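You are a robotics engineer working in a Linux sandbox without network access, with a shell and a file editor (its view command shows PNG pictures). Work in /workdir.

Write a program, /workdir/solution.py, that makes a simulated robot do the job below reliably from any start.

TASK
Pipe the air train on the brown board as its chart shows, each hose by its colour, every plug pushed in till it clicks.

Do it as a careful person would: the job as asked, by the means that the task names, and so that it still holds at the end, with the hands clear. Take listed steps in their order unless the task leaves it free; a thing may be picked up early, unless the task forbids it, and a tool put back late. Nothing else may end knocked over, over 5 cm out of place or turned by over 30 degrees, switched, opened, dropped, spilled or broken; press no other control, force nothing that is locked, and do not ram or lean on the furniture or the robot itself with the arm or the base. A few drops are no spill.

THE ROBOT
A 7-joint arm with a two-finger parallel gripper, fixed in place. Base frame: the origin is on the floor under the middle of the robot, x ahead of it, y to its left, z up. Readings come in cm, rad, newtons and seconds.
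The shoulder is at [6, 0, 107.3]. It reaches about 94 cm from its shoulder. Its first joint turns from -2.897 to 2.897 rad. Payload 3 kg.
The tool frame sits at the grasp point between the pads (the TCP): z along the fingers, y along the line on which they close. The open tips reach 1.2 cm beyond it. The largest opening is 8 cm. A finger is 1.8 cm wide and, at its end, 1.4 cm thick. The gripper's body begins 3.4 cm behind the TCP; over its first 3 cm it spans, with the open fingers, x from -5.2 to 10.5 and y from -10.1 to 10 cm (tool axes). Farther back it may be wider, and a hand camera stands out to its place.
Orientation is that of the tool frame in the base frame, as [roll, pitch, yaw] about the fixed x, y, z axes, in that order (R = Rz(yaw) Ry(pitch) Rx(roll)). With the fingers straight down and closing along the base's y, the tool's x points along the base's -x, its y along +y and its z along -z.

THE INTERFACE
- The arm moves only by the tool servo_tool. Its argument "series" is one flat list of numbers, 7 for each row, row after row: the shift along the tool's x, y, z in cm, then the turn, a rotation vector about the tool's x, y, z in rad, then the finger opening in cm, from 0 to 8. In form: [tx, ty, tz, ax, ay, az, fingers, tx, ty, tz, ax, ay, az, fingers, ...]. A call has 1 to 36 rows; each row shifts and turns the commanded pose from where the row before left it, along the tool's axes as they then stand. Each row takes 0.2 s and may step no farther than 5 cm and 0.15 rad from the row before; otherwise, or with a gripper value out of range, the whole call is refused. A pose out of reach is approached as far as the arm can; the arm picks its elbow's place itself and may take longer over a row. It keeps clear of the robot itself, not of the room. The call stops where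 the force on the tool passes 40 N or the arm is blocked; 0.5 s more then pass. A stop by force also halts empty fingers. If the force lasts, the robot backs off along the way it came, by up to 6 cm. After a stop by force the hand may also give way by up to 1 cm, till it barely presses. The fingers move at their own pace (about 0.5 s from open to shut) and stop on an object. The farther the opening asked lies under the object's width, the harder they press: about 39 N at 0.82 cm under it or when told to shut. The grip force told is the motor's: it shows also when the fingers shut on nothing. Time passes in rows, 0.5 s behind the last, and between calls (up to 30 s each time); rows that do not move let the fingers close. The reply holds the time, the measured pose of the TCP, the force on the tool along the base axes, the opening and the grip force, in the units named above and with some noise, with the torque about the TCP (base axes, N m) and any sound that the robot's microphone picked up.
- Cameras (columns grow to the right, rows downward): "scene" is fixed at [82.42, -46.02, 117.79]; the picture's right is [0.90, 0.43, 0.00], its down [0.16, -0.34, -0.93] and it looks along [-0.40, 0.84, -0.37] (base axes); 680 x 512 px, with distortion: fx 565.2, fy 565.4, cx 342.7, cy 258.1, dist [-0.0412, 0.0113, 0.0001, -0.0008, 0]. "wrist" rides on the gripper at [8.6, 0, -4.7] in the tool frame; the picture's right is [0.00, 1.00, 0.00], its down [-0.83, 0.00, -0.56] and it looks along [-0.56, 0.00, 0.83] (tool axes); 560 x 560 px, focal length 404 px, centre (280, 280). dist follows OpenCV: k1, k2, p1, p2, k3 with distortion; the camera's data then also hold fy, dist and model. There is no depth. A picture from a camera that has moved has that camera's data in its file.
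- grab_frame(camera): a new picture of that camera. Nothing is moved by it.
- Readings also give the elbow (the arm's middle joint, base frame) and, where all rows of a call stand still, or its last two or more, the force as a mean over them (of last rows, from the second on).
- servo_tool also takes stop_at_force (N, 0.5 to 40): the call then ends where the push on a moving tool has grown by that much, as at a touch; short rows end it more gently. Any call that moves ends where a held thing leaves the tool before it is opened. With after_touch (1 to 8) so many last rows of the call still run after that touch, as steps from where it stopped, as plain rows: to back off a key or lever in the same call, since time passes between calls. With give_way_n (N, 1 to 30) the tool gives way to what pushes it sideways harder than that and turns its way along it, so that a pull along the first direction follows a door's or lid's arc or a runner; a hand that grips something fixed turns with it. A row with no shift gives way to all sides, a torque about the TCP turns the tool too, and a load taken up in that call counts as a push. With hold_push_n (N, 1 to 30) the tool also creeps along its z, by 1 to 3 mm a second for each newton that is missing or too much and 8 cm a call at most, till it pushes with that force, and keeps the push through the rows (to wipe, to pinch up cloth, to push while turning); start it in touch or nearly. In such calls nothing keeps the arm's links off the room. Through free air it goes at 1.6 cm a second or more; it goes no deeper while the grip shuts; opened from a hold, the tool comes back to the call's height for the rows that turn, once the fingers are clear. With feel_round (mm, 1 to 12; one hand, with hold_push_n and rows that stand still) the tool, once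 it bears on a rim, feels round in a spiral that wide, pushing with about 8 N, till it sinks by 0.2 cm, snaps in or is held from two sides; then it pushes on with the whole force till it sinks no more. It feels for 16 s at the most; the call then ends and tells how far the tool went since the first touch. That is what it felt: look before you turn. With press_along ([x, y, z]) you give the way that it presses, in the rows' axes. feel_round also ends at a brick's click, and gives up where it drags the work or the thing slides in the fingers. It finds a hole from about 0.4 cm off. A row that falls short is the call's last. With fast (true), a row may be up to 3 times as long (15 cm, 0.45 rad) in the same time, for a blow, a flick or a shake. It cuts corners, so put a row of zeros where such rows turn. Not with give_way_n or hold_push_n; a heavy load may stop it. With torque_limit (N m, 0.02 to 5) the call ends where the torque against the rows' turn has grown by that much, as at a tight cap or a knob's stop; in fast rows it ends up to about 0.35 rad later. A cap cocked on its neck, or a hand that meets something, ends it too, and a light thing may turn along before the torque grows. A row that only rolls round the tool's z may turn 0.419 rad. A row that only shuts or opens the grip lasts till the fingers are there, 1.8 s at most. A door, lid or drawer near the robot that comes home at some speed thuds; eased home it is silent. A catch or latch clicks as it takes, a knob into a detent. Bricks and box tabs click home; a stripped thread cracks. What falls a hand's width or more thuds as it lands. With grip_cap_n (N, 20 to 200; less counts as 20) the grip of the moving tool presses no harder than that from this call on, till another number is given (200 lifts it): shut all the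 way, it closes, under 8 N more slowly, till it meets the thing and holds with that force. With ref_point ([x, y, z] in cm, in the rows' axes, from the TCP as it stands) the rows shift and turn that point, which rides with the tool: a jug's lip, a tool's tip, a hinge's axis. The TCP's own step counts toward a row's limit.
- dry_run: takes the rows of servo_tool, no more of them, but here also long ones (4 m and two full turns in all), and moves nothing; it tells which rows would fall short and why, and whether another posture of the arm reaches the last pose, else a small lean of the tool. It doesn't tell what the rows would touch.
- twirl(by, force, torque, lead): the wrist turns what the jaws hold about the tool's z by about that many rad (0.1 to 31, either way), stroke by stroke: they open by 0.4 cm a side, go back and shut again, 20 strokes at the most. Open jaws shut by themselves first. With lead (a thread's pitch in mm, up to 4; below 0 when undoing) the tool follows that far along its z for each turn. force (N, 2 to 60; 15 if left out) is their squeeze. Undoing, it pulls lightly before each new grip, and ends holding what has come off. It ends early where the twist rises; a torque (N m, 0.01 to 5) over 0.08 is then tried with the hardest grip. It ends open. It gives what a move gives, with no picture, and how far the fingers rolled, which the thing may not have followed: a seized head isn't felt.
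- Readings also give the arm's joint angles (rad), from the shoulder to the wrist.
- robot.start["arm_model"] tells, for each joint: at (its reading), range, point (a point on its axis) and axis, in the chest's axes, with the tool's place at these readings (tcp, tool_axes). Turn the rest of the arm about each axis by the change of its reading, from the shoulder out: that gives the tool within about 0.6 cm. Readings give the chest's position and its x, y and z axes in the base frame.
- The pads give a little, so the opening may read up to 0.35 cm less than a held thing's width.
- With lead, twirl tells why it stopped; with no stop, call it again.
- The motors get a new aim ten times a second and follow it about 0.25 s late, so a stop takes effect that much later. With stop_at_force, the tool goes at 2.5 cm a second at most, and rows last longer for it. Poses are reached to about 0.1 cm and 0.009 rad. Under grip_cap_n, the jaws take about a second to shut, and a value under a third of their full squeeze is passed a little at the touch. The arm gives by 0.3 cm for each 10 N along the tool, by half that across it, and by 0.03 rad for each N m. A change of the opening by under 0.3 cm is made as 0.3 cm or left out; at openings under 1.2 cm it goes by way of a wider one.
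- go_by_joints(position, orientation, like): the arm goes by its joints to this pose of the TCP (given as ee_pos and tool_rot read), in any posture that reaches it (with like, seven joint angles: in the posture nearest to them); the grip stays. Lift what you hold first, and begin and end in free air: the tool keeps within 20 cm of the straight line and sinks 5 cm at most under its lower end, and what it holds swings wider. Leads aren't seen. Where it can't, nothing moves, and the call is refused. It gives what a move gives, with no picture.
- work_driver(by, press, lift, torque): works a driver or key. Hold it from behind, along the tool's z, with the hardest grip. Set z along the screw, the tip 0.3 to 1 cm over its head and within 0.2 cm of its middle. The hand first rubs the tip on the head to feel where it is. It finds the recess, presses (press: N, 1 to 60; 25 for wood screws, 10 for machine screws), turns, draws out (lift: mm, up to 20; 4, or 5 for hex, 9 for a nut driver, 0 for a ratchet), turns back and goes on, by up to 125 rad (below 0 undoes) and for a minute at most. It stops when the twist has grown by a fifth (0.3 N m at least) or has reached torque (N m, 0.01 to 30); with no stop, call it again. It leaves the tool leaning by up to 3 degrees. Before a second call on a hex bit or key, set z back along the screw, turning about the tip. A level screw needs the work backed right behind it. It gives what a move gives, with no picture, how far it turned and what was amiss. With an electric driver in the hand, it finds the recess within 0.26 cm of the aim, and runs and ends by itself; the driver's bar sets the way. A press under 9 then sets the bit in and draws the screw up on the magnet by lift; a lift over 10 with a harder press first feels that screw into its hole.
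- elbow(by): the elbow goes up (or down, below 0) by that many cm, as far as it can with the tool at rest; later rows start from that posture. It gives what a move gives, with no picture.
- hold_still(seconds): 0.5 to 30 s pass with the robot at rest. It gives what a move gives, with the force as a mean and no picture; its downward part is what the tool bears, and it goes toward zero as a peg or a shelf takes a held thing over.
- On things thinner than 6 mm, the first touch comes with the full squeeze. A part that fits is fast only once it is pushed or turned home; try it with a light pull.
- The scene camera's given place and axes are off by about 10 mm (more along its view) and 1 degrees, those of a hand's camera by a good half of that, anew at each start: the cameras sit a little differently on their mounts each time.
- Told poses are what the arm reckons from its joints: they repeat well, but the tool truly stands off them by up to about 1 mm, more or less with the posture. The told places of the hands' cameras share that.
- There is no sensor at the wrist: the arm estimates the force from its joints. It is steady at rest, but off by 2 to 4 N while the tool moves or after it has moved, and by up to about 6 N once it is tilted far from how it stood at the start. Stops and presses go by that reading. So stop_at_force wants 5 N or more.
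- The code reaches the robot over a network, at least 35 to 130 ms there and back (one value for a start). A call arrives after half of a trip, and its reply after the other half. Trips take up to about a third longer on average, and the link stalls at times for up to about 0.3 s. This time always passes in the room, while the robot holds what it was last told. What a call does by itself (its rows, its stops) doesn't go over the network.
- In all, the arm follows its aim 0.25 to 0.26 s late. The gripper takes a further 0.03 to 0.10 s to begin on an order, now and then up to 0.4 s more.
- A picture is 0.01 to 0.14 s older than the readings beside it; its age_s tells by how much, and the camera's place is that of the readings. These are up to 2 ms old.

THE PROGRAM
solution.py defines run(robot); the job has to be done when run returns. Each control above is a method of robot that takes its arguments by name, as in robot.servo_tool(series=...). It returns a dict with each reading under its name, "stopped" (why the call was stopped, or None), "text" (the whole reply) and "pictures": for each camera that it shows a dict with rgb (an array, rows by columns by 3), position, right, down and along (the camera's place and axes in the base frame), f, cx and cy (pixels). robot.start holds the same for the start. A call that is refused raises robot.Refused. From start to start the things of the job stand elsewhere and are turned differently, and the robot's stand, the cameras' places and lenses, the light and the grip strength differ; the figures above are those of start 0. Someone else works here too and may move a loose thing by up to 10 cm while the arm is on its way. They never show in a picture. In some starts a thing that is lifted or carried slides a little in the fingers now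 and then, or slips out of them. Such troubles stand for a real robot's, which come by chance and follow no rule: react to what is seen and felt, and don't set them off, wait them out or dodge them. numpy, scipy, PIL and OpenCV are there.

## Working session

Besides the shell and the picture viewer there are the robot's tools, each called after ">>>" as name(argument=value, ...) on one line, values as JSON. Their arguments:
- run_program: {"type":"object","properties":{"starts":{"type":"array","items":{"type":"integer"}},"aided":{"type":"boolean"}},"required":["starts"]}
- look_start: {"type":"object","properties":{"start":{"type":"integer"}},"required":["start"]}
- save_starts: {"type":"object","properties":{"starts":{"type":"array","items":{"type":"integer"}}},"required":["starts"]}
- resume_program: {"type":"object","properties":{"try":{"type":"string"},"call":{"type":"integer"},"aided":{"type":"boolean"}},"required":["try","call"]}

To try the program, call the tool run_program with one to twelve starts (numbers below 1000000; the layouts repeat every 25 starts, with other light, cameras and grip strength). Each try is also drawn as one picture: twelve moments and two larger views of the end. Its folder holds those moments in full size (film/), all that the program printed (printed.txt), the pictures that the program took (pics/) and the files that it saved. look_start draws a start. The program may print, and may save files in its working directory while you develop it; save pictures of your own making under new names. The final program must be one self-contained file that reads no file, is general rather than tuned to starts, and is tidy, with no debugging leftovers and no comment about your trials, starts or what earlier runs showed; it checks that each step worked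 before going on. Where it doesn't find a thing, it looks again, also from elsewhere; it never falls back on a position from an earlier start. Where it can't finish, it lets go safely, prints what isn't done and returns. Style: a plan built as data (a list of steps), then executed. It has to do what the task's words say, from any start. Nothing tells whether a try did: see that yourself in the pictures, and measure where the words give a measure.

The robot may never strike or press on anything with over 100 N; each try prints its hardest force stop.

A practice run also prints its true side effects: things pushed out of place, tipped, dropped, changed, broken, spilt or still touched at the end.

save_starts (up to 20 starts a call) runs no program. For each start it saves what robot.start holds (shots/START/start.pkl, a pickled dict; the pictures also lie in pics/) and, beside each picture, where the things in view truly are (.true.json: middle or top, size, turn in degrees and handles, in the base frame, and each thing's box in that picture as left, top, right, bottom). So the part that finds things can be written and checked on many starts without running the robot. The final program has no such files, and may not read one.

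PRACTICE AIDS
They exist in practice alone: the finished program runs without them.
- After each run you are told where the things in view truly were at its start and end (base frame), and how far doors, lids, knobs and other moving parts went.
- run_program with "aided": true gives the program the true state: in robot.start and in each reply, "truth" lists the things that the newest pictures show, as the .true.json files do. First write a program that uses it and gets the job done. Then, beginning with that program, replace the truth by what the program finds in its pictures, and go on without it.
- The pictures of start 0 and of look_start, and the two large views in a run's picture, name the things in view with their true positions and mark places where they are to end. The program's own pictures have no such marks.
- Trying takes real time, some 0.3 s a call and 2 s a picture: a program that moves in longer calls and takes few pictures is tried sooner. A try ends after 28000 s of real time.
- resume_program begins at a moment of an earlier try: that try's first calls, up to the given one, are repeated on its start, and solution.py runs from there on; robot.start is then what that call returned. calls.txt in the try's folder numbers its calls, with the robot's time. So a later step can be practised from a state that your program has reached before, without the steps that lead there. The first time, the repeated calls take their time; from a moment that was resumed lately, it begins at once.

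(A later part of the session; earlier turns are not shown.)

```bash
cd /workdir && cat dev/src/a_base.py dev/src/b_kin.py dev/src/c_world.py
```

```text
"""Pipes the air train on the brown board: five hoses, each plug pushed in till it clicks.

Lengths are in cm, angles in rad. The board's frame has its origin on the table under FLOW IN:
s runs along the row of sockets to the right, d away from the robot, z up.
"""
import heapq
from collections import namedtuple
from contextlib import suppress
from functools import cached_property, lru_cache
from itertools import combinations, islice, permutations, product

import cv2
import numpy as np
from scipy.linalg import solveh_banded
from scipy.ndimage import map_coordinates
from scipy.optimize import least_squares
from scipy.sparse.csgraph import connected_components
from scipy.spatial import cKDTree
from scipy.spatial.transform import Rotation as Rot

UP = np.array([0.0, 0.0, 1.0])
TABLE = 74.0
CAMERA_AT = np.array([8.6, 0.0, -4.7])
CAMERA_TILT = np.radians(34.2)

Pose = namedtuple("Pose", "p R")


class Trouble(Exception):
    """A step did not work; its text says what was seen or felt."""


class NoWay(Trouble):
    """The arm can't get to a pose; it has come to no harm."""


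def unit(v):
    v = np.asarray(v, float)
    return v / (np.linalg.norm(v, axis=-1, keepdims=True) + 1e-12)


def turn(rotvec):
    return Rot.from_rotvec(rotvec).as_matrix()


def frame(z, x):
    """Axes with the given z, and x as near to the given one as can be."""
    z = unit(z)
    x = unit(x - z * np.dot(x, z))
    return np.column_stack([x, np.cross(z, x), z])


def inverse(pose):
    return Pose(-pose.R.T @ pose.p, pose.R.T)


def compose(a, b):
    return Pose(a.p + a.R @ b.p, a.R @ b.R)


def raised(pose, height):
    return Pose(pose.p + height * UP, pose.R)


def between(a, b, shift, angle):
    """Poses from behind a up to b, in even steps no longer than shift and angle."""
    w = Rot.from_matrix(a.R.T @ b.R).as_rotvec()
    n = max(1, int(np.ceil(max(np.linalg.norm(b.p - a.p) / shift, np.linalg.norm(w) / angle))))
    return [Pose(a.p + (b.p - a.p) * k / n, a.R @ turn(w * k / n)) for k in range(1, n + 1)]


def look_pose(target, direction, distance, top):
    """Tool pose whose camera looks at target along direction, the picture's top toward top."""
    R = frame(direction, np.asarray(top, float)) @ turn([0, CAMERA_TILT, 0])
    return Pose(target - distance * unit(direction) - R @ CAMERA_AT, R)


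# ---------------------------------------------------------------- the arm's kinematics

class Kinematics:
    """Postures and joint paths from the arm model that the robot tells."""

    def __init__(self, start, origin):
        model = start["arm_model"]
        chest = compose(inverse(origin), Pose(np.array(start["chest position"]), np.array(start["chest axes"]).T))
        self.rest = np.array(model["at"])
        self.low, self.high = np.array(model["range"]).T
        # Farther than this, the elbow would come to the mast behind the robot, or the hand to the forearm.
        self.high[0], self.low[1], self.low[5] = 2.45, -0.75, -0.3
        self.points = np.array(model["point"]) @ chest.R.T + chest.p
        self.axes = unit(model["axis"]) @ chest.R.T
        self.tcp = chest.R @ np.array(model["tcp"]) + chest.p
        self.tool = Rot.from_matrix(chest.R @ np.array(model["tool_axes"]).T).as_matrix()
        self.skew = np.array([np.cross(np.eye(3), a) for a in self.axes])
        self.shoulder, self.chest = self.points[0], chest

    def forward(self, Q):
        """For each posture: the tool's place and axes, and each joint's point and axis."""
        d = (np.atleast_2d(Q) - self.rest)[..., None, None]
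        E = np.eye(3) + np.sin(d) * self.skew + (1 - np.cos(d)) * (self.skew @ self.skew)
        R, t = np.eye(3)[None], np.zeros(3)
        P, A = np.empty((2, len(E), 7, 3))
        for i in range(7):
            P[:, i], A[:, i] = R @ self.points[i] + t, R @ self.axes[i]
            R = R @ E[:, i]
            t = P[:, i] - R @ self.points[i]
        return R @ self.tcp + t, R @ self.tool, P, A

    def margin(self, Q):
        return np.minimum(Q - self.low, self.high - Q).min(-1)

    def may_reach(self, pose, spare=0.0):
        """A quick test of whether the wrist's middle can come within the stretched arm's length."""
        flange = pose.p - 20.7 * pose.R[:, 2] - self.shoulder
        along = flange @ pose.R[:, 2]
        return np.hypot(along, np.sqrt(flange @ flange - along ** 2) - 8.8) < 71.0 - spare

    def fold(self, P, A):
        """How far the forearm keeps from the upper arm, and how that changes with the joints."""
        forearm, upper_arm = P[:, 5] + 3.8 * A[:, 5] - 15.7 * A[:, 4], P[:, 1] + 2.6 * A[:, 1] + 18.5 * A[:, 2]
        slope = (np.cross(A, forearm[:, None] - P) * unit(forearm - upper_arm)[:, None]).sum(2)
        return np.linalg.norm(forearm - upper_arm, axis=1) - 18.5, slope * [0, 0, 1, 1, 1, 0, 0]

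    def _miss(self, Q, p, R):
        """How far the tool is off the poses (cm, rad) and the arm folded too tightly; and the slopes of these."""
        p1, R1, P, A = self.forward(Q)
        room, slope = self.fold(P, A)
        error = np.c_[p1 - p, Rot.from_matrix(R1 @ np.swapaxes(R, -1, -2)).as_rotvec(), np.minimum(room - 1, 0)]
        slopes = np.concatenate([np.cross(A, p1[:, None] - P), A, (slope * (room < 1)[:, None])[..., None]], 2)
        return error, slopes.transpose(0, 2, 1)

    def _strain(self, Q):
        """How far each joint stands in the zone near its stops, signed."""
        return np.maximum(Q - self.high + 0.45, 0) + np.minimum(Q - self.low - 0.45, 0)

    def postures(self, pose):
        """Different postures that reach the pose, the freest first."""
        bearing = np.arctan2(*((pose.p - self.shoulder) @ self.chest.R)[1::-1])
        seeds = [[bearing - side, 0.3 + 0.5 * side ** 2, side, 2.2, wrist, 0.9, roll]
                 for side in (0, 0.6, -0.6, 1.2, -1.2) for wrist in (0, -2, 2) for roll in (-2.6, -0.8, 1.2)]
        Q = np.clip(seeds, self.low + 0.1, self.high - 0.1)
        weight = np.array([1, 1, 1, 30, 30, 30, 1.0])
        for k in range(45):
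            error, J = self._miss(Q, pose.p, pose.R)
            error, J, strain = error * weight, J * weight[:, None], self._strain(Q)
            ease = (4.0 if k < 38 else 0.0) * (strain != 0)
            H = J.transpose(0, 2, 1) @ J + np.eye(7) * (ease + 1.0)[:, None]
            step = -np.linalg.solve(H, (np.einsum("nij,ni->nj", J, error) + ease * strain)[..., None])[..., 0]
            step /= np.maximum(1, np.abs(step).max(1, keepdims=True) / 0.4)
            Q = np.clip(Q + step, self.low + 0.06, self.high - 0.06)
        Q = Q[np.linalg.norm(self._miss(Q, pose.p, pose.R)[0] * weight, axis=1) < 0.1]
        found = []
        for q in Q[np.argsort((self._strain(Q) ** 2).sum(1))]:
            if all(np.abs(q - other).max() > 0.45 for other in found):
                found.append(q)
        return found

    def nudged(self, q, pose):
        """The posture that q becomes if the tool goes straight to a pose nearby."""
        return self.follow([pose], q, q, True)[0][0]

    def follow(self, poses, first, last, steady):
        """A smooth joint path between two postures that keeps to the poses as well as it can.

        Unless steady, the tool may turn freely on the way. Returns the path and its cost.
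        """
        n = len(poses)
        p, R = np.array([x.p for x in poses]), np.array([x.R for x in poses])
        Q = first + (last - first) * np.linspace(1 / n, 1, n)[:, None]
        weight = np.tile(np.repeat([1.0, 10.0, 4.0] if steady else [0.7, 1.0, 4.0], [3, 3, 1]), (n, 1))
        weight[-1, :6] = np.repeat([20, 200], 3)
        ease, smooth, tie = 6.0, 12.0, 100.0
        for _ in range(30):
            error, J = self._miss(Q, p, R)
            error, J, strain = error * weight, J * weight[..., None], self._strain(Q)
            steps = np.diff(np.vstack([first, Q]), axis=0)
            slope = np.einsum("nij,ni->nj", J, error) + ease * strain + smooth * steps
            slope[:-1] -= smooth * steps[1:]
            slope[-1] += tie * (Q[-1] - last)
            stuck = ((Q <= self.low + 0.06) & (slope > 0)) | ((Q >= self.high - 0.06) & (slope < 0))
            H = J.transpose(0, 2, 1) @ J + np.eye(7) * (ease * (strain != 0) + 2 * smooth + 1e6 * stuck)[:, None]
            H[-1] += np.eye(7) * (tie - smooth)
            band = np.zeros((8, 7 * n))
            for k in range(7):
                band[k].reshape(n, 7)[:, :7 - k] = np.diagonal(H, -k, 1, 2)
            band[7, :-7] = -smooth
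            step = -solveh_banded(band[:7 * n], slope.ravel(), lower=True).reshape(n, 7)
            Q = np.clip(Q + step / max(1, np.abs(step).max() / 0.3), self.low + 0.06, self.high - 0.06)
        error = self._miss(Q, p, R)[0] * weight
        steps = np.diff(np.vstack([first, Q]), axis=0)
        strain = (self._strain(Q) ** 2).sum(1)
        return Q, (error ** 2).sum() + ease * (strain.sum() + 24 * strain[-1]) + smooth * (steps ** 2).sum()


# ---------------------------------------------------------------- the workplace, in the board's frame

# Socket faces: place along the row, and height over the table.
SOCKETS = {name: np.array([s, 0.0, z]) for name, s, z in [
    ("FLOW IN", 0.0, 9.6), ("FLOW OUT", 3.8, 9.6), ("DRYER IN", 8.6, 11.1), ("DRYER OUT", 12.4, 11.1),
    ("TRAP IN", 17.2, 9.1), ("TRAP OUT", 21.0, 9.1), ("FOAM IN", 25.8, 11.1), ("FOAM OUT", 29.6, 11.1),
    ("METER IN", 36.3, 9.1)]}
PUMP_OUTLET = np.array([-9.0, -1.5, 6.5])

# Boxes as s, d and z ranges.
HEADS = [(s - 3.6, s + 3.6, -3.2, 1.65, z - 2.2, z)
         for s, z in [(1.9, 9.6), (10.5, 11.1), (19.1, 9.1), (27.7, 11.1), (36.3, 9.1)]]
OPAQUE = HEADS + [(32.9, 39.7, -3.2, 1.65, 0, 7), (-10.4, -3.5, -3.9, 2.9, 0, 6), (0.0, 3.8, -2.3, 1.5, 0, 7.4)]
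COLUMNS = [(s - r * wide, s + r * wide, -0.7 - r * deep, -0.7 + r * deep, 0, top) for s in (10.5, 19.1, 27.7)
           for r, top in [(1.85, 9), (2.85, 1.9)] for wide, deep in [(1, 0.4), (0.75, 0.75), (0.4, 1)]]
BOARD = (-11.5, 41.0, -5.5, 4.5, 0, 1.2)
CHART_STAND = (-18.0, 46.0, 7.0, 35.0, 0, 27.0)
TABLE_TOP = (-42.0, 76.0, -20.5, 30.0, -5.0, 0.0)
WALL = (-99.0, -44.0, -150.0, 99.0, -74.0, 150.0)
# The table comes first.
SOLIDS = np.array([(-99, 150, -20.5, 99, -20, 0), BOARD, CHART_STAND, WALL, *OPAQUE, *COLUMNS], float)

# A plug along its axis, from the tip: brass pin, eight-sided body, conical sleeve.
PIN_END, BODY_END, SLEEVE_END = 1.4, 3.75, 4.8
PIN_RADIUS, BODY_RADIUS, HOSE_RADIUS = 0.275, 0.775, 0.32
# A hose's length, and its bending stiffness over a plug's weight.
HOSE_LENGTH, HOSE_STIFFNESS = 37, 85.0
# With one plug upright, the hose stands as an arch, and its other plug hangs about this far aside and lower.
HANG_ASIDE, HANG_LOWER = 5.8, 6.5


class Plug(namedtuple("Plug", "tip axis")):
    """A plug's tip, and the way that it points."""

    def at(self, back):
        return self.tip - np.multiply.outer(back, self.axis)

    def moved(self, pose):
        return Plug(pose.p + pose.R @ self.tip, pose.R @ self.axis)


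def heading(yaw):
    """The level direction that is turned left by yaw from straight away from the robot."""
    return np.array([-np.sin(yaw), np.cos(yaw), 0.0])


def gap(points, boxes):
    """Distance of each point from the nearest box; below zero inside one."""
    sides = np.reshape(boxes, (-1, 3, 2)).transpose(1, 2, 0)
    out = [np.maximum(low - x[..., None], x[..., None] - high)
           for x, (low, high) in zip(np.moveaxis(points, -1, 0), sides)]
    return (np.sqrt(sum(np.maximum(x, 0) ** 2 for x in out)) + np.minimum(np.max(out, 0), 0)).min(-1)


def inland(points):
    """How far each point lies from the table's front and side edges."""
    s, d = points[..., 0], points[..., 1]
    return np.min([s - TABLE_TOP[0], TABLE_TOP[1] - s, d - TABLE_TOP[2]], 0)


def lattice(box, step):
    """Points that fill a box, no farther apart than step."""
    sides = [np.linspace(a, b, int(np.ceil((b - a) / step)) + 1) for a, b in np.reshape(box, (3, 2))]
    return np.stack(np.meshgrid(*sides, indexing="ij"), -1).reshape(-1, 3)


def arch(a, b):
    """Points along a hose that stands on two upright plugs."""
    rise, t = (HOSE_LENGTH - 0.6 * np.linalg.norm(b - a)) / 1.55 * UP, np.linspace(0, 1, 30)[:, None]
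    return (1 - t) ** 3 * a + 3 * t * (1 - t) * ((1 - t) * a + t * b + rise) + t ** 3 * b


@lru_cache
def wires(boxes, step):
    """Points along the edges of the boxes."""
    points = [(lattice(box, step), np.reshape(box, (3, 2))) for box in boxes]
    return np.vstack([x[np.isclose(x[..., None], ends).any(2).sum(1) > 1] for x, ends in points])


def placed(points, p, R):
    """Points given in the tool's axes, for one pose or for many."""
    return np.asarray(p)[..., None, :] + points @ np.swapaxes(R, -1, -2)


def clearance(boxes, step, p, R, solids):
    """How far boxes of the hand keep from the solids, with the tool at one place or several; 2 cm at the most."""
    points, sides = placed(wires(boxes, step), p, R).reshape(-1, 3), np.reshape(solids, (-1, 3, 2))
    sides = sides[((sides[..., 0] < points.max(0) + 2) & (sides[..., 1] > points.min(0) - 2)).all(1)]
    if not len(sides):
        return 2.0
    corners = sides[:, range(3), list(product((0, 1), repeat=3))].reshape(-1, 1, 3)
    return min(2.0, gap(points, sides).min(), gap((corners - p) @ R, boxes).min())


def finger_boxes(opening):
    """The two fingers in the tool's axes."""
    return tuple((-0.9, 0.9, *sorted([side * opening / 2, side * (opening / 2 + thick)]), z0, z1)
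                 for side in (-1, 1) for thick, z0, z1 in [(1.4, -0.6, 1.2), (2.0, -1.5, -0.6), (2.55, -3.4, -1.5)])


# The gripper's body, the camera on its stalk, and the wrist.
PALM_BOXES = ((-2.0, 2.0, -10.1, 10.1, -7.0, -3.4), (-3.1, 3.1, -10.1, 10.1, -10.0, -7.0),
              (-5.2, -2.7, -1.6, 1.6, -8.3, -4.6), (3.0, 7.2, -1.0, 1.0, -9.5, -7.5),
              (7.2, 9.8, -1.5, 1.5, -7.8, -4.9), (9.8, 10.5, -1.5, 1.5, -7.5, -6.0))
WRIST_BOX = (-5.0, 5.0, -5.0, 5.0, -25.0, -10.0)


def hand_points(opening):
    return wires((*finger_boxes(opening), *PALM_BOXES, WRIST_BOX), 2.6)


def lowest_tip(pose, opening):
    return placed(wires(finger_boxes(opening), 9), *pose)[:, 2].min()
```

```bash
cd /workdir && cat dev/src/d_view.py dev/src/e_plugs.py
```

```text
# ---------------------------------------------------------------- pictures

# Hue and its leeway in degrees, least saturation, and the mix of R, G, B that is zero on grey.
PAINTS = {"red": (1, 9, 0.36, (1, -0.5, -0.5)), "yellow": (43, 10, 0.45, (0.5, 0.5, -1)),
          "green": (131, 20, 0.30, (-0.5, 1, -0.5)), "blue": (224, 10, 0.42, (-0.5, -0.5, 1)),
          "brass": (33, 9, 0.75, (0.5, 0.5, -1))}


def ramp(x, at, width):
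    return np.clip((x - at) / width + 0.5, 0, 1)


def sample(image, uv):
    return map_coordinates(image, [uv[..., 1], uv[..., 0]], order=1, mode="nearest")


def white_of(rgb):
    """The colour that grey things have in this picture."""
    pixels = rgb[::4, ::4].reshape(-1, 3).astype(float)
    top = pixels.max(1)
    grey = pixels[(np.ptp(pixels, axis=1) < 0.25 * top) & (top > 60) & (top < 240)]
    return np.median(grey / grey.mean(1, keepdims=True), 0) * np.median(grey)


def told_pose(picture):
    axes = np.column_stack([picture[k] for k in ("right", "down", "along")])
    return Pose(np.array(picture["position"], float), Rot.from_matrix(axes).as_matrix())


class View:
    """A picture of the hand camera, with the camera's true pose and the tool's."""

    def __init__(self, picture, camera, tool, opening):
        self.rgb, self.camera, self.tool, self.opening = picture["rgb"], camera, tool, opening
        self.focal, self.centre = picture["f"], np.array([picture["cx"], picture["cy"]]) - 0.5
        self._paint, self._chroma, self._thickness, self._foreign = {}, {}, {}, {}

    def project(self, points):
        """Pixels and depths."""
        local = (points - self.camera.p) @ self.camera.R
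        depth = np.maximum(local[..., 2], 0.01)
        return self.centre + self.focal * local[..., :2] / depth[..., None], depth

    def rays(self, uv):
        return np.concatenate([(uv - self.centre) / self.focal, np.ones_like(uv[..., :1])], -1) @ self.camera.R.T

    @cached_property
    def balanced(self):
        return cv2.GaussianBlur(self.rgb.astype(np.float32), (0, 0), 0.7) / white_of(self.rgb).astype(np.float32)

    @cached_property
    def hsv(self):
        return cv2.split(cv2.cvtColor(self.balanced, cv2.COLOR_RGB2HSV))

    @cached_property
    def horizon(self):
        """For every fourth pixel, the depth at which a finger or a unit blocks the sight."""
        rows, columns = self.rgb.shape[:2]
        rays = self.rays(np.stack(np.meshgrid(np.arange(0, columns, 4), np.arange(0, rows, 4)), -1) + 1.5)
        nearest = np.full(rays.shape[:2], np.inf)
        for boxes, pose in [(OPAQUE, Pose(np.zeros(3), np.eye(3))), (finger_boxes(self.opening), self.tool)]:
            eye, slopes = (self.camera.p - pose.p) @ pose.R, 1 / (rays @ pose.R + 1e-9)
            for box in np.reshape(boxes, (-1, 3, 2)):
                a, b = (box[:, 0] - eye) * slopes, (box[:, 1] - eye) * slopes
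                enter, leave = np.minimum(a, b).max(-1), np.maximum(a, b).min(-1)
                nearest = np.where((enter < leave) & (enter > 0), np.minimum(nearest, enter), nearest)
        return nearest

    def sight(self, points):
        """Pixels and depths of the points, and whether each is in plain view."""
        uv, depth = self.project(points)
        inside = (uv > 1).all(-1) & (uv < np.array(self.rgb.shape[1::-1]) - 2).all(-1) & (depth > 2)
        cell = (uv * inside[..., None] / 4).astype(int)
        return uv, depth, inside & (depth < self.horizon[cell[..., 1], cell[..., 0]] + 0.5)

    def paint(self, colour):
        """How surely each pixel has that colour, from 0 to 1."""
        if colour not in self._paint:
            hue, saturation, value = self.hsv
            if colour == "black":
                self._paint[colour] = ramp(-value, -0.52, 0.16) * ramp(-saturation * value, -0.11, 0.06)
            else:
                middle, leeway, least, _ = PAINTS[colour]
                off = np.abs((hue - middle + 180) % 360 - 180)
                self._paint[colour] = ramp(-off, -leeway, 6) * ramp(saturation, least, 0.2) * ramp(value, 0.08, 0.06)
            if colour == "brass":
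                self._paint[colour] = np.maximum(self._paint[colour], self.paint("yellow"))
        return self._paint[colour]

    def chroma(self, colour):
        """A picture that steps down evenly across the outline of a thing of that colour."""
        if colour not in self._chroma:
            mix = PAINTS[colour][3] if colour in PAINTS else (-0.25, -0.25, -0.25)
            self._chroma[colour] = self.balanced @ np.array(mix, np.float32)
        return self._chroma[colour]

    def thickness(self, colour):
        """Each pixel's distance from the outline of that colour's patches; below zero outside them."""
        if colour not in self._thickness:
            mask = (self.paint(colour) > 0.4).astype(np.uint8)
            inside, outside = (cv2.distanceTransform(part, cv2.DIST_L2, 5) for part in (mask, 1 - mask))
            self._thickness[colour] = inside - np.minimum(outside, 999) + 1 - mask
        return self._thickness[colour]

    def foreign(self, colour):
        """How surely a hose of another colour covers each pixel."""
        if colour not in self._foreign:
            others = np.max([self.paint(other) for other in [*PAINTS, "black"] if other not in (colour, "brass")], axis=0)
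            self._foreign[colour] = cv2.dilate(others, np.ones((3, 3)))
        return self._foreign[colour]


# ---------------------------------------------------------------- finding the board

def find_rings(view):
    """Pixel centres of the sockets: brass rings round a dark hole, on a white face."""
    image = view.balanced
    warmth = (image[..., 0] - image[..., 2]) / (image[..., 0] + image[..., 2] + 0.14)
    mask = ((warmth > 0.16) & (image.mean(2) > 0.28)).astype(np.uint8)
    outlines, family = cv2.findContours(mask, cv2.RETR_CCOMP, cv2.CHAIN_APPROX_NONE)
    angles, radii = np.linspace(0, 2 * np.pi, 48, endpoint=False), np.linspace(0, 1.5, 61)
    blue, centres = np.ascontiguousarray(image[..., 2]), []
    for outline, (_, _, child, parent) in zip(outlines, family[0] if outlines else []):
        if parent >= 0 or child < 0 or not 20 < len(outline) < 300:
            continue
        centre, (a, b), slant = cv2.fitEllipse(outline)
        if min(a, b) < 0.3 * max(a, b) or abs(cv2.contourArea(outline) / (np.pi * a * b / 4) - 1) > 0.12:
            continue
        spokes = np.c_[a / 2 * np.cos(angles), b / 2 * np.sin(angles)] @ turn(UP * np.radians(slant))[:2, :2].T
        light = sample(blue, centre + spokes[:, None] * radii[:, None])
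        white, brass = np.median(light[:, 54:58]), np.median(light[:, 33:37])
        if np.median(light[:, :8]) > 0.6 * white or white < 1.4 * brass:
            continue
        half = (white + brass) / 2
        step = 35 + np.argmax(light[:, 35:] > half, axis=1)
        k = np.flatnonzero(step > 35)
        if len(k) >= 44:
            before, after = light[k, step[k] - 1], light[k, step[k]]
            rim = centre + spokes[k] * (radii[step[k] - 1] + 0.025 * (half - before) / (after - before))[:, None]
            centres.append(cv2.fitEllipse(rim.astype(np.float32))[0])
    return np.reshape(centres, (-1, 2))


def guess_board(view, shoulder):
    """The board's pose from one picture of most of its sockets, or None."""
    row, rings = np.array(list(SOCKETS.values())), find_rings(view)
    if len(rings) < 6:
        return None
    rays, eye = view.rays(rings), view.camera.p
    spots = eye[:2] + rays[:, None, :2] * ((TABLE + row[:, 2] - eye[2]) / rays[:, None, 2])[..., None]
    best, pose = 5.5, None
    for (i, j), (a, b) in product(permutations(range(len(rings)), 2), combinations(range(len(row)), 2)):
        along = (spots[j, b] - spots[i, a]) / (row[b, 0] - row[a, 0])
        scale, first = np.linalg.norm(along), spots[i, a] - along * row[a, 0]
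        if abs(scale - 1) > 0.07 or (first - shoulder[:2]) @ [-along[1], along[0]] < 0:
            continue
        misses = np.linalg.norm(spots - (first + row[:, :1] * along), axis=2).min(1)
        votes = np.exp(-(misses / 0.3) ** 2).sum()
        if votes > best:
            middle = row[:, 0].mean() * (along - unit(along))
            best, pose = votes, Pose(np.r_[first + middle, TABLE], frame(UP, np.r_[along, 0]))
    return pose


def match_rings(view, leeway):
    """The sockets that the view shows, and the pixel of each."""
    row, rings = np.array(list(SOCKETS.values())), find_rings(view)
    misses = np.linalg.norm(np.cross(row - view.camera.p, unit(view.rays(rings))[:, None]), axis=2)
    near = misses.min(1) < leeway
    return row[misses.argmin(1)[near]], rings[near]


def calibrate(views):
    """Corrections to the camera's mount and to the board's pose, from the sockets in several views."""
    seen = [(view, *match_rings(view, 1.8)) for view in views]

    def misses(x):
        out = [x[:3] / 0.6 * 0.3, x[3:6] / 0.012 * 0.3, x[8:9] / 0.5 * 0.3]
        for view, sockets, pixels in seen:
            camera = compose(view.camera, Pose(x[:3], turn(x[3:6])))
            local = (sockets @ turn(UP * x[9]).T + x[6:9] - camera.p) @ camera.R
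            out.append((view.centre + view.focal * local[:, :2] / local[:, 2:] - pixels).ravel())
        return np.concatenate(out)

    fit = least_squares(misses, np.zeros(10), loss="soft_l1", f_scale=0.5)
    if sum(len(pixels) for _, _, pixels in seen) < 25 or np.median(np.abs(fit.fun)) > 1.5:
        raise Trouble("the sockets in the pictures don't agree")
    return Pose(fit.x[:3], turn(fit.x[3:6])), Pose(fit.x[6:9], turn(UP * fit.x[9]))


# ---------------------------------------------------------------- finding plugs and hoses

def stencil(backs, sides):
    return np.array([(back, side) for back in backs for side in sides], float)


# Spots on and round a plug's picture (back from the tip, sideways), and what they should show.
LOOKS = [("brass", True, 0.2, stencil([0.2, 0.6, 1.0], [0])),
         ("either", False, 0.15, np.r_[stencil([0.3, 0.8], [-0.6, 0.6]), stencil([-0.55], [-0.2, 0.2])]),
         ("own", True, 0.35, stencil([1.7, 2.3, 2.9, 3.5], [-0.52, 0, 0.52])),
         ("own", False, 0.15, np.r_[stencil([1.9, 2.6, 3.3], [-1.1, 1.1]), stencil([4.35, 5.0], [-0.8, 0.8])]),
         ("own", True, 0.15, stencil([4.2, 4.8, 5.5, 6.2], [0]))]


def sphere(count):
    z = np.linspace(-1, 1, count + 2)[1:-1]
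    angle = np.arange(count) * np.pi * (3 - np.sqrt(5))
    return np.c_[np.sqrt(1 - z * z) * np.cos(angle), np.sqrt(1 - z * z) * np.sin(angle), z]


def likeness(views, colour, tips, axes):
    """How much each of these places looks like a plug of that colour, from 0 to 1."""
    tips, axes = np.atleast_2d(tips, axes)
    total = np.zeros(len(tips))
    for kind, present, weight, spots in LOOKS:
        agree, seen = np.full(len(tips), 0.05), np.full(len(tips), 0.1)
        for view in views:
            sideways = unit(np.cross(axes, tips - view.camera.p))
            uv, _, clear = view.sight(tips[:, None] - spots[:, :1] * axes[:, None] + spots[:, 1:] * sideways[:, None])
            wanted = {"brass": ["brass"], "own": [colour], "either": ["brass", colour]}[kind]
            shown = np.max([sample(view.paint(c), uv) for c in wanted], axis=0)
            agree += (clear * (shown if present else 1 - shown)).mean(1)
            seen += clear.mean(1)
        total += weight * np.log(0.05 + 0.95 * agree / seen)
    return np.exp(total)


def carve(views, colour, box, least, step=0.35):
    """Points of the box at which all views that see them show the colour, and how thick it is there."""
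    points = lattice(box, step)
    thick, seen = np.zeros((2, len(points)))
    for view in views:
        uv, depth, clear = view.sight(points)
        here = sample(view.thickness(colour), uv) * depth / view.focal
        keep = ~clear | (here > least)
        points, thick, seen = points[keep], (thick + clear * np.minimum(here, 0.8))[keep], (seen + clear)[keep]
    keep = (seen >= min(2, len(views))) & (gap(points, OPAQUE) > 0)
    return points[keep], (thick / np.maximum(seen, 1))[keep]


def peaks(points, values, apart, most):
    """The points of highest value that lie no closer together than apart."""
    points, out = points[np.argsort(-values)], []
    while len(points) and len(out) < most:
        out.append(points[0])
        points = points[np.linalg.norm(points - points[0], axis=1) > apart]
    return np.reshape(out, (-1, 3))


def outline(plug, view):
    """Points on the plug's outline in this view, their outward directions, and which are brass."""
    sideways = unit(np.cross(plug.axis, plug.at(2.4) - view.camera.p))
    nearer = np.cross(plug.axis, sideways)
    rows = []
    for side in (-1, 1):
        rows += [(back, side * PIN_RADIUS, 0, side, True) for back in np.linspace(0.25, 1.0, 5)]
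        rows += [(back, side * BODY_RADIUS, 0, side, False) for back in np.linspace(1.6, 3.5, 11)]
        rows += [(back, side * (0.505 - 0.125 * (back - BODY_END)), 0, side, False) for back in (4.1, 4.3, 4.5)]
        rows += [(0, side * w, 0.2, 0, True) for w in (0.03, 0.08, 0.13)]
        rows += [(PIN_END, side * w, 0.72, 0, False) for w in (0.42, 0.5, 0.58)]
    back, lateral, rim, side, brass = np.array(rows).T
    facing = np.sign((view.camera.p - plug.at(back)) @ plug.axis)
    bulge = -facing * np.sqrt(np.maximum(rim ** 2 - lateral ** 2, 0))
    points = plug.at(back) + lateral[:, None] * sideways + bulge[:, None] * nearer
    return points, side[:, None] * sideways + (side == 0)[:, None] * plug.axis, brass > 0


def edges_near(plug, view, colour, reach):
    """Where the picture's edges lie next to the plug's outline: pixels, normals and their weights."""
    points, outward, brass = outline(plug, view)
    uv, depth, clear = view.sight(points)
    normals = unit(view.project(points + 0.1 * outward)[0] - uv)
    span = max(2.0, reach * view.focal / depth.mean())
    offsets = np.arange(-span - 1, span + 1.1, 0.5)
    lines = uv[:, None] + normals[:, None] * offsets[:, None]
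    level = np.where(brass[:, None], sample(view.chroma("brass"), lines), sample(view.chroma(colour), lines))
    inside = np.where(brass, sample(view.paint("brass"), uv - normals * min(span, 4)),
                      sample(view.paint(colour), uv - normals * min(span, 4)))
    fall = level[:, :-2] - level[:, 2:]
    k, line = 1 + fall[:, 1:-1].argmax(1), np.arange(len(uv))
    before, top, after = fall[line, k - 1], fall[line, k], fall[line, k + 1]
    shift = offsets[k + 1] + 0.25 * np.clip((before - after) / np.minimum(before - 2 * top + after, -1e-6), -1, 1)
    weight = clear * (top >= np.maximum(before, after)) * ramp(top, 0.035, 0.05) * (0.4 + 0.6 * inside)
    return uv + normals * shift[:, None], normals, weight


def fit_plug(views, colour, plug):
    """The plug moved till its outline lies on the edges in the views."""
    for reach in (0.3, 0.2, 0.1, 0.05):
        edges = [edges_near(plug, view, colour, reach) for view in views]
        start, across = plug, frame(plug.axis, np.roll(plug.axis, 1) * [1, -1, 1] + 0.01)[:, :2]

        def shifted(x):
            axis = unit(start.axis + across @ x[3:])
            return Plug(start.at(2.4) + x[:3] + 2.4 * axis, axis)

        def misses(x):
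            moved = shifted(x)
            return np.concatenate([weight * ((view.project(outline(moved, view)[0])[0] - uv) * normals).sum(1)
                                   for view, (uv, normals, weight) in zip(views, edges)] + [x * 1.5])

        plug = shifted(least_squares(misses, np.zeros(5), loss="cauchy", f_scale=0.5 + 3 * reach, max_nfev=8).x)
    return plug


def rim(back, left, right, *radii):
    """Spots on a round edge: back from the tip, sideways, and toward the camera with the plug's face shown or not."""
    sides = np.linspace(left, right, 5)
    return np.column_stack([np.full(5, back), sides, *(np.sign(r) * np.sqrt(r * r - sides ** 2) for r in radii)])


# The edges of a plug in the fingers, each with its weight: those across it, and those along it.
RIMS = [(1.5, rim(0.04, -0.13, 0.13, -0.2, 0.2)), (1.5, rim(PIN_END, -0.18, 0.18, PIN_RADIUS, 0.72)),
        (1.0, rim(3.72, -0.25, 0.25, 0.74, 0.74)),
        *((weight, rim(back, 0.35 * side, 0.6 * side, shown, abs(shown))) for side in (-1, 1)
          for weight, back, shown in [(1.0, 1.42, -0.72), (0.8, 1.43, 0.72), (0.7, 3.72, 0.74)])]
FLANKS = [(0.55, np.linspace([back, side * r, 0, 0], [back + 0.5, side * (r - taper), 0, 0], 5)) for side in (-1, 1)
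          for back, r, taper in [(0.15, PIN_RADIUS, 0), (0.7, PIN_RADIUS, 0), (1.7, 0.745, 0), (4.1, 0.47, 0.06)]]


def sharpness(view, blur, tips, axes):
    """How sharply the picture shows the edges of an upright plug at each of these places, on a log scale."""
    image = cv2.GaussianBlur(view.rgb.astype(np.float32), (0, 0), blur) / white_of(view.rgb).astype(np.float32)
    toward = view.camera.p - tips + PIN_END * axes
    sideways, shown = unit(np.cross(axes, toward)), (toward * axes).sum(1) > 0
    spans, total = np.stack([-axes, sideways, np.cross(sideways, axes)], 1), 0.0
    for edges, slope in zip([RIMS, FLANKS], np.gradient(np.log(image + 0.06), axis=(0, 1))):
        for weight, spots in edges:
            points = tips[:, None] + np.where(shown[:, None, None], spots[:, :3], spots[:, [0, 1, 3]]) @ spans
            step = cv2.remap(slope, view.project(points)[0].astype(np.float32), None, cv2.INTER_LINEAR).mean(1)
            total += weight * np.log1p(np.linalg.norm(step, axis=1) * blur / 0.024)
    return total


def fit_held(view, expected):
    """The plug between the fingers, which may have slid and turned there; and how sharply it shows."""
    ray, random = unit(expected.at(2.4) - view.camera.p), np.random.default_rng(0)
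    across = frame(expected.axis, ray).T[:2]

    def changed(x):
        axes = unit(expected.axis + x[:, 3:] @ across)
        return expected.at(2.4) + x[:, :3] @ [ray, across[1], expected.axis] + 2.4 * axes, axes

    tries = random.normal(0, [0.35, 0.08, 0.6, 0.15, 0.04], (4000, 5)) * random.choice([0.4, 1, 1.5], (4000, 1))
    for scale in 0.7 ** np.arange(9):
        sharp = sharpness(view, max(0.8, 2 * scale), *changed(tries))
        score = sharp - 0.2 * np.log1p((tries / [0.15, 0.12, 0.2, 0.05, 0.03]) ** 2).sum(1)
        best = tries[np.argsort(-score)[:max(5, int(60 * scale))]]
        steps = scale * random.normal(0, [0.2, 0.05, 0.06, 0.07, 0.025], (1200, 5))
        tries = np.vstack([best, random.choice(best, 1200) + steps])
    return Plug(*(x[0] for x in changed(best))), sharp.max()


def best_near(views, colour, plug, spread):
    """The most plug-like place round the given one, by a random search that narrows."""
    random = np.random.default_rng(0)
    middle, axis = plug.at(2.4), plug.axis
    for scale in spread * 0.65 ** np.arange(5):
        axes = np.vstack([axis, unit(axis + random.normal(0, 0.4 * scale, (120, 3)))])
        middles = np.vstack([middle, middle + random.normal(0, scale, (120, 3))])
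        top = np.argsort(-likeness(views, colour, middles + 2.4 * axes, axes))[:6]
        middle, axis = middles[top].mean(0), unit(axes[top].mean(0))
    return Plug(middle + 2.4 * axis, axis)


def last_look(views, view, colour, plug):
    """The plug as one more view shows it, or None if it is gone. One that hangs may have swung aside."""
    if likeness([view], colour, *plug) > 0.55:
        return fit_plug(views + [view], colour, best_near(views + [view], colour, plug, 0.25))
    tips = plug.tip + np.outer(np.linspace(-1.2, 1.2, 25), unit(np.cross(plug.axis, plug.tip - view.camera.p)))
    scores = likeness([view], colour, tips, np.tile(plug.axis, (25, 1)))
    return Plug(tips[scores.argmax()], plug.axis) if plug.axis[2] < -0.7 and scores.max() > 0.55 else None


def find_plugs(views, colour, box):
    """The plugs of that colour that lie or hang in the box, the clearest first."""
    points, thick = carve(views, colour, box, 0.3)
    for view in views:
        uv, depth, clear = view.sight(points)
        to_brass = cv2.distanceTransform((view.paint("brass") < 0.5).astype(np.uint8), cv2.DIST_L2, 3)
        thick = thick - 0.2 * (clear & (sample(to_brass, uv) * depth / view.focal > 2.2))
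    axes = np.repeat(sphere(150)[:120], 3, axis=0)
    guesses = []
    for middle in peaks(points, thick, 0.9, 40):
        tips = middle + np.tile([2.0, 2.6, 3.2], 120)[:, None] * axes
        score = likeness(views, colour, tips, axes)
        guesses.append((score.max(), Plug(tips[score.argmax()], axes[score.argmax()])))
    found = []
    for score, plug in sorted(guesses, key=lambda g: -g[0])[:10]:
        if score > 0.4 and all(np.linalg.norm(plug.at(2.6) - other.at(2.6)) > 1.1 for _, other in found):
            plug = fit_plug(views, colour, best_near(views, colour, plug, 0.4))
            found.append((likeness(views, colour, *plug)[0], plug))
    plugs = []
    for score, plug in sorted(found, key=lambda f: -f[0]):
        if score > 0.68 and all(np.linalg.norm(plug.at(2.6) - other.at(2.6)) > 1.35 for other in plugs):
            plugs.append(plug)
    return plugs


def misfit(views, colour, points):
    """How badly each point fits the middle line of a hose of that colour, from 0 to 1."""
    total, seen = np.full(points.shape[:-1], 0.14), np.full(points.shape[:-1], 0.3)
    for view in views:
        uv, depth, clear = view.sight(points)
        thick = (sample(view.thickness(colour), uv) - 0.5) * depth / view.focal
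        off = np.maximum(np.maximum(HOSE_RADIUS - thick, thick - 0.9), 0)
        weight = clear * (1 - 0.8 * sample(view.foreign(colour), uv))
        total += weight * off ** 2 / (off ** 2 + 0.3 ** 2)
        seen += weight
    return total / seen


BENDS = np.array([(size * np.cos(angle), size * np.sin(angle))
                  for size, count in [(0, 1), (0.1, 6), (0.22, 10), (0.38, 14), (0.58, 18)]
                  for angle in np.linspace(0, 2 * np.pi, count, endpoint=False)])


def trace(views, colour, start, direction):
    """The hose's middle line from start on, a point for each cm, by a search that keeps its best tries."""
    lines = start + lattice((-0.15, 0.15) * 3, 0.15)[:, None]
    ways, costs = np.tile(direction, (len(lines), 1)), np.zeros(len(lines))
    least, best = 0.0, start[None]
    while lines.shape[1] <= HOSE_LENGTH and costs.min() < least + 4:
        across = unit(np.cross(ways, [0.01, 0.02, 1.0]))
        onward = unit(ways[:, None] + BENDS @ np.stack([across, np.cross(ways, across)], 1))
        points = lines[:, -1:] + onward
        sunk = np.maximum(0.25 - gap(points, OPAQUE + [BOARD, TABLE_TOP]), 0)
        total = costs[:, None] + misfit(views, colour, points) + misfit(views, colour, points - onward / 2) - 0.9
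        total += 0.9 * (BENDS ** 2).sum(1) + 3 * sunk + 0.03 * np.clip(points[..., 2], 0, 1.2)
        i, j = np.unravel_index(np.argsort(total, axis=None)[:1500], total.shape)
        unlike = np.sort(np.unique(np.round(np.c_[points[i, j], onward[i, j]] / 0.2), axis=0, return_index=True)[1])
        i, j = i[unlike[:120]], j[unlike[:120]]
        lines, ways, costs = np.concatenate([lines[i], points[i, j][:, None]], 1), onward[i, j], total[i, j]
        if costs[0] < least:
            least, best = costs[0], lines[0]
    return best


class End(namedtuple("End", "plug line")):
    """A loose plug (None where it doesn't show), and the hose's middle line from there on."""

    @property
    def balls(self):
        """Points along plug and hose, each with its radius."""
        rows = [(*point, HOSE_RADIUS) for point in self.line]
        for back, radius in [(0.3, 0.3), (1.9, 0.75), (2.6, 0.75), (3.3, 0.75), (4.2, 0.45)] if self.plug else []:
            rows.append((*self.plug.at(back), radius))
        return np.array(rows)

    def without_stretch(self, balls, middle):
        """The balls that aren't on this plug or hose within 5 cm either way from that point of it."""
        spine = np.vstack([self.plug.at(np.arange(5.0)), self.line]) if self.plug else self.line
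        k = np.linalg.norm(spine - middle, axis=1).argmin()
        spine = spine[max(0, k - 5):k + 6]
        return balls[cKDTree(np.linspace(spine[:-1], spine[1:], 5).reshape(-1, 3)).query(balls[:, :3])[0] > 0.5]

    @property
    def hang(self):
        """If this lying plug were held upright, where the other one would hang: to the right, ahead and up.

        The hose tends to the shape in which it lies, and the other plug's weight bends it.
        """
        steps = np.vstack([-self.plug.axis, np.diff(self.line, axis=0)])
        bearings = np.unwrap(np.arctan2(steps[:, 1], steps[:, 0]))
        rest = leans = bearings[0] - bearings[1:]
        if len(rest) < HOSE_LENGTH - 2:
            return np.array([np.copysign(HANG_ASIDE, rest[:27][-1]), 0, -HANG_LOWER])
        lengths = np.r_[np.ones(len(rest) - 1), 2.4]
        for _ in range(100):
            moments = np.cumsum((lengths * np.sin(leans))[::-1])[::-1]
            leans = 0.7 * leans + 0.3 * (rest + np.cumsum(moments) / HOSE_STIFFNESS)
        hang = np.array([0.88 * lengths @ np.sin(leans), 0, lengths @ np.cos(leans) + 0.3])
        return np.clip(hang, (-8.5, 0, -12), (8.5, 0, -4))

    def moved(self, pose):
        return End(self.plug and self.plug.moved(pose), pose.p + self.line @ pose.R.T)


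def find_line(views, colour, box):
    """The longest stretch of a hose of that colour that shows in the box."""
    points, _ = carve(views, colour, box, 0.12, 0.4)
    points = points[gap(points, OPAQUE + COLUMNS + [BOARD, CHART_STAND]) > 1.5]
    if colour == "black":
        points = points[(inland(points) > 2) & (np.linalg.norm(points - PUMP_OUTLET, axis=1) < HOSE_LENGTH - 5)]
    ways, lines = sphere(200), [points[:0]]
    for seed in peaks(points, -misfit(views, colour, points), 5.0, 3):
        way = ways[misfit(views, colour, seed + np.multiply.outer([-2, -1, 1, 2], ways)).sum(0).argmin()]
        lines.append(np.vstack([trace(views, colour, seed, -way)[::-1], trace(views, colour, seed, way)[1:]]))
    return max(lines, key=lambda line: (misfit(views, colour, line) < 0.3).sum())


def find_ends(views, colour, box, solids, most):
    """The loose ends of that colour's hose in the box."""
    ends = []
    for plug in find_plugs(views, colour, box):
        if len(ends) == most or gap(plug.at(2.6), solids) < 0.2 or plug.axis[2] > 0.7:
            continue
        if ends:
            apart = np.linalg.norm(ends[0].line - plug.at(SLEEVE_END), axis=1)
            if apart[-3:].min() > 2 if len(apart) > HOSE_LENGTH - 2 else apart.min() < 1:
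                continue
        line = trace(views, colour, plug.at(SLEEVE_END), -plug.axis)
        ends += [End(plug, line)] if len(line) > 8 else []
    return ends


def hidden_by(views, colour, ends):
    """About how many cm of a hose the one of that colour covers in the views."""
    points, hidden, seen = ends[0].line, 0.0, 0.1
    for view in views:
        uv, _, clear = view.sight(points)
        hidden, seen = hidden + clear * sample(view.paint(colour), uv), seen + clear
    return (hidden / seen).sum()
```

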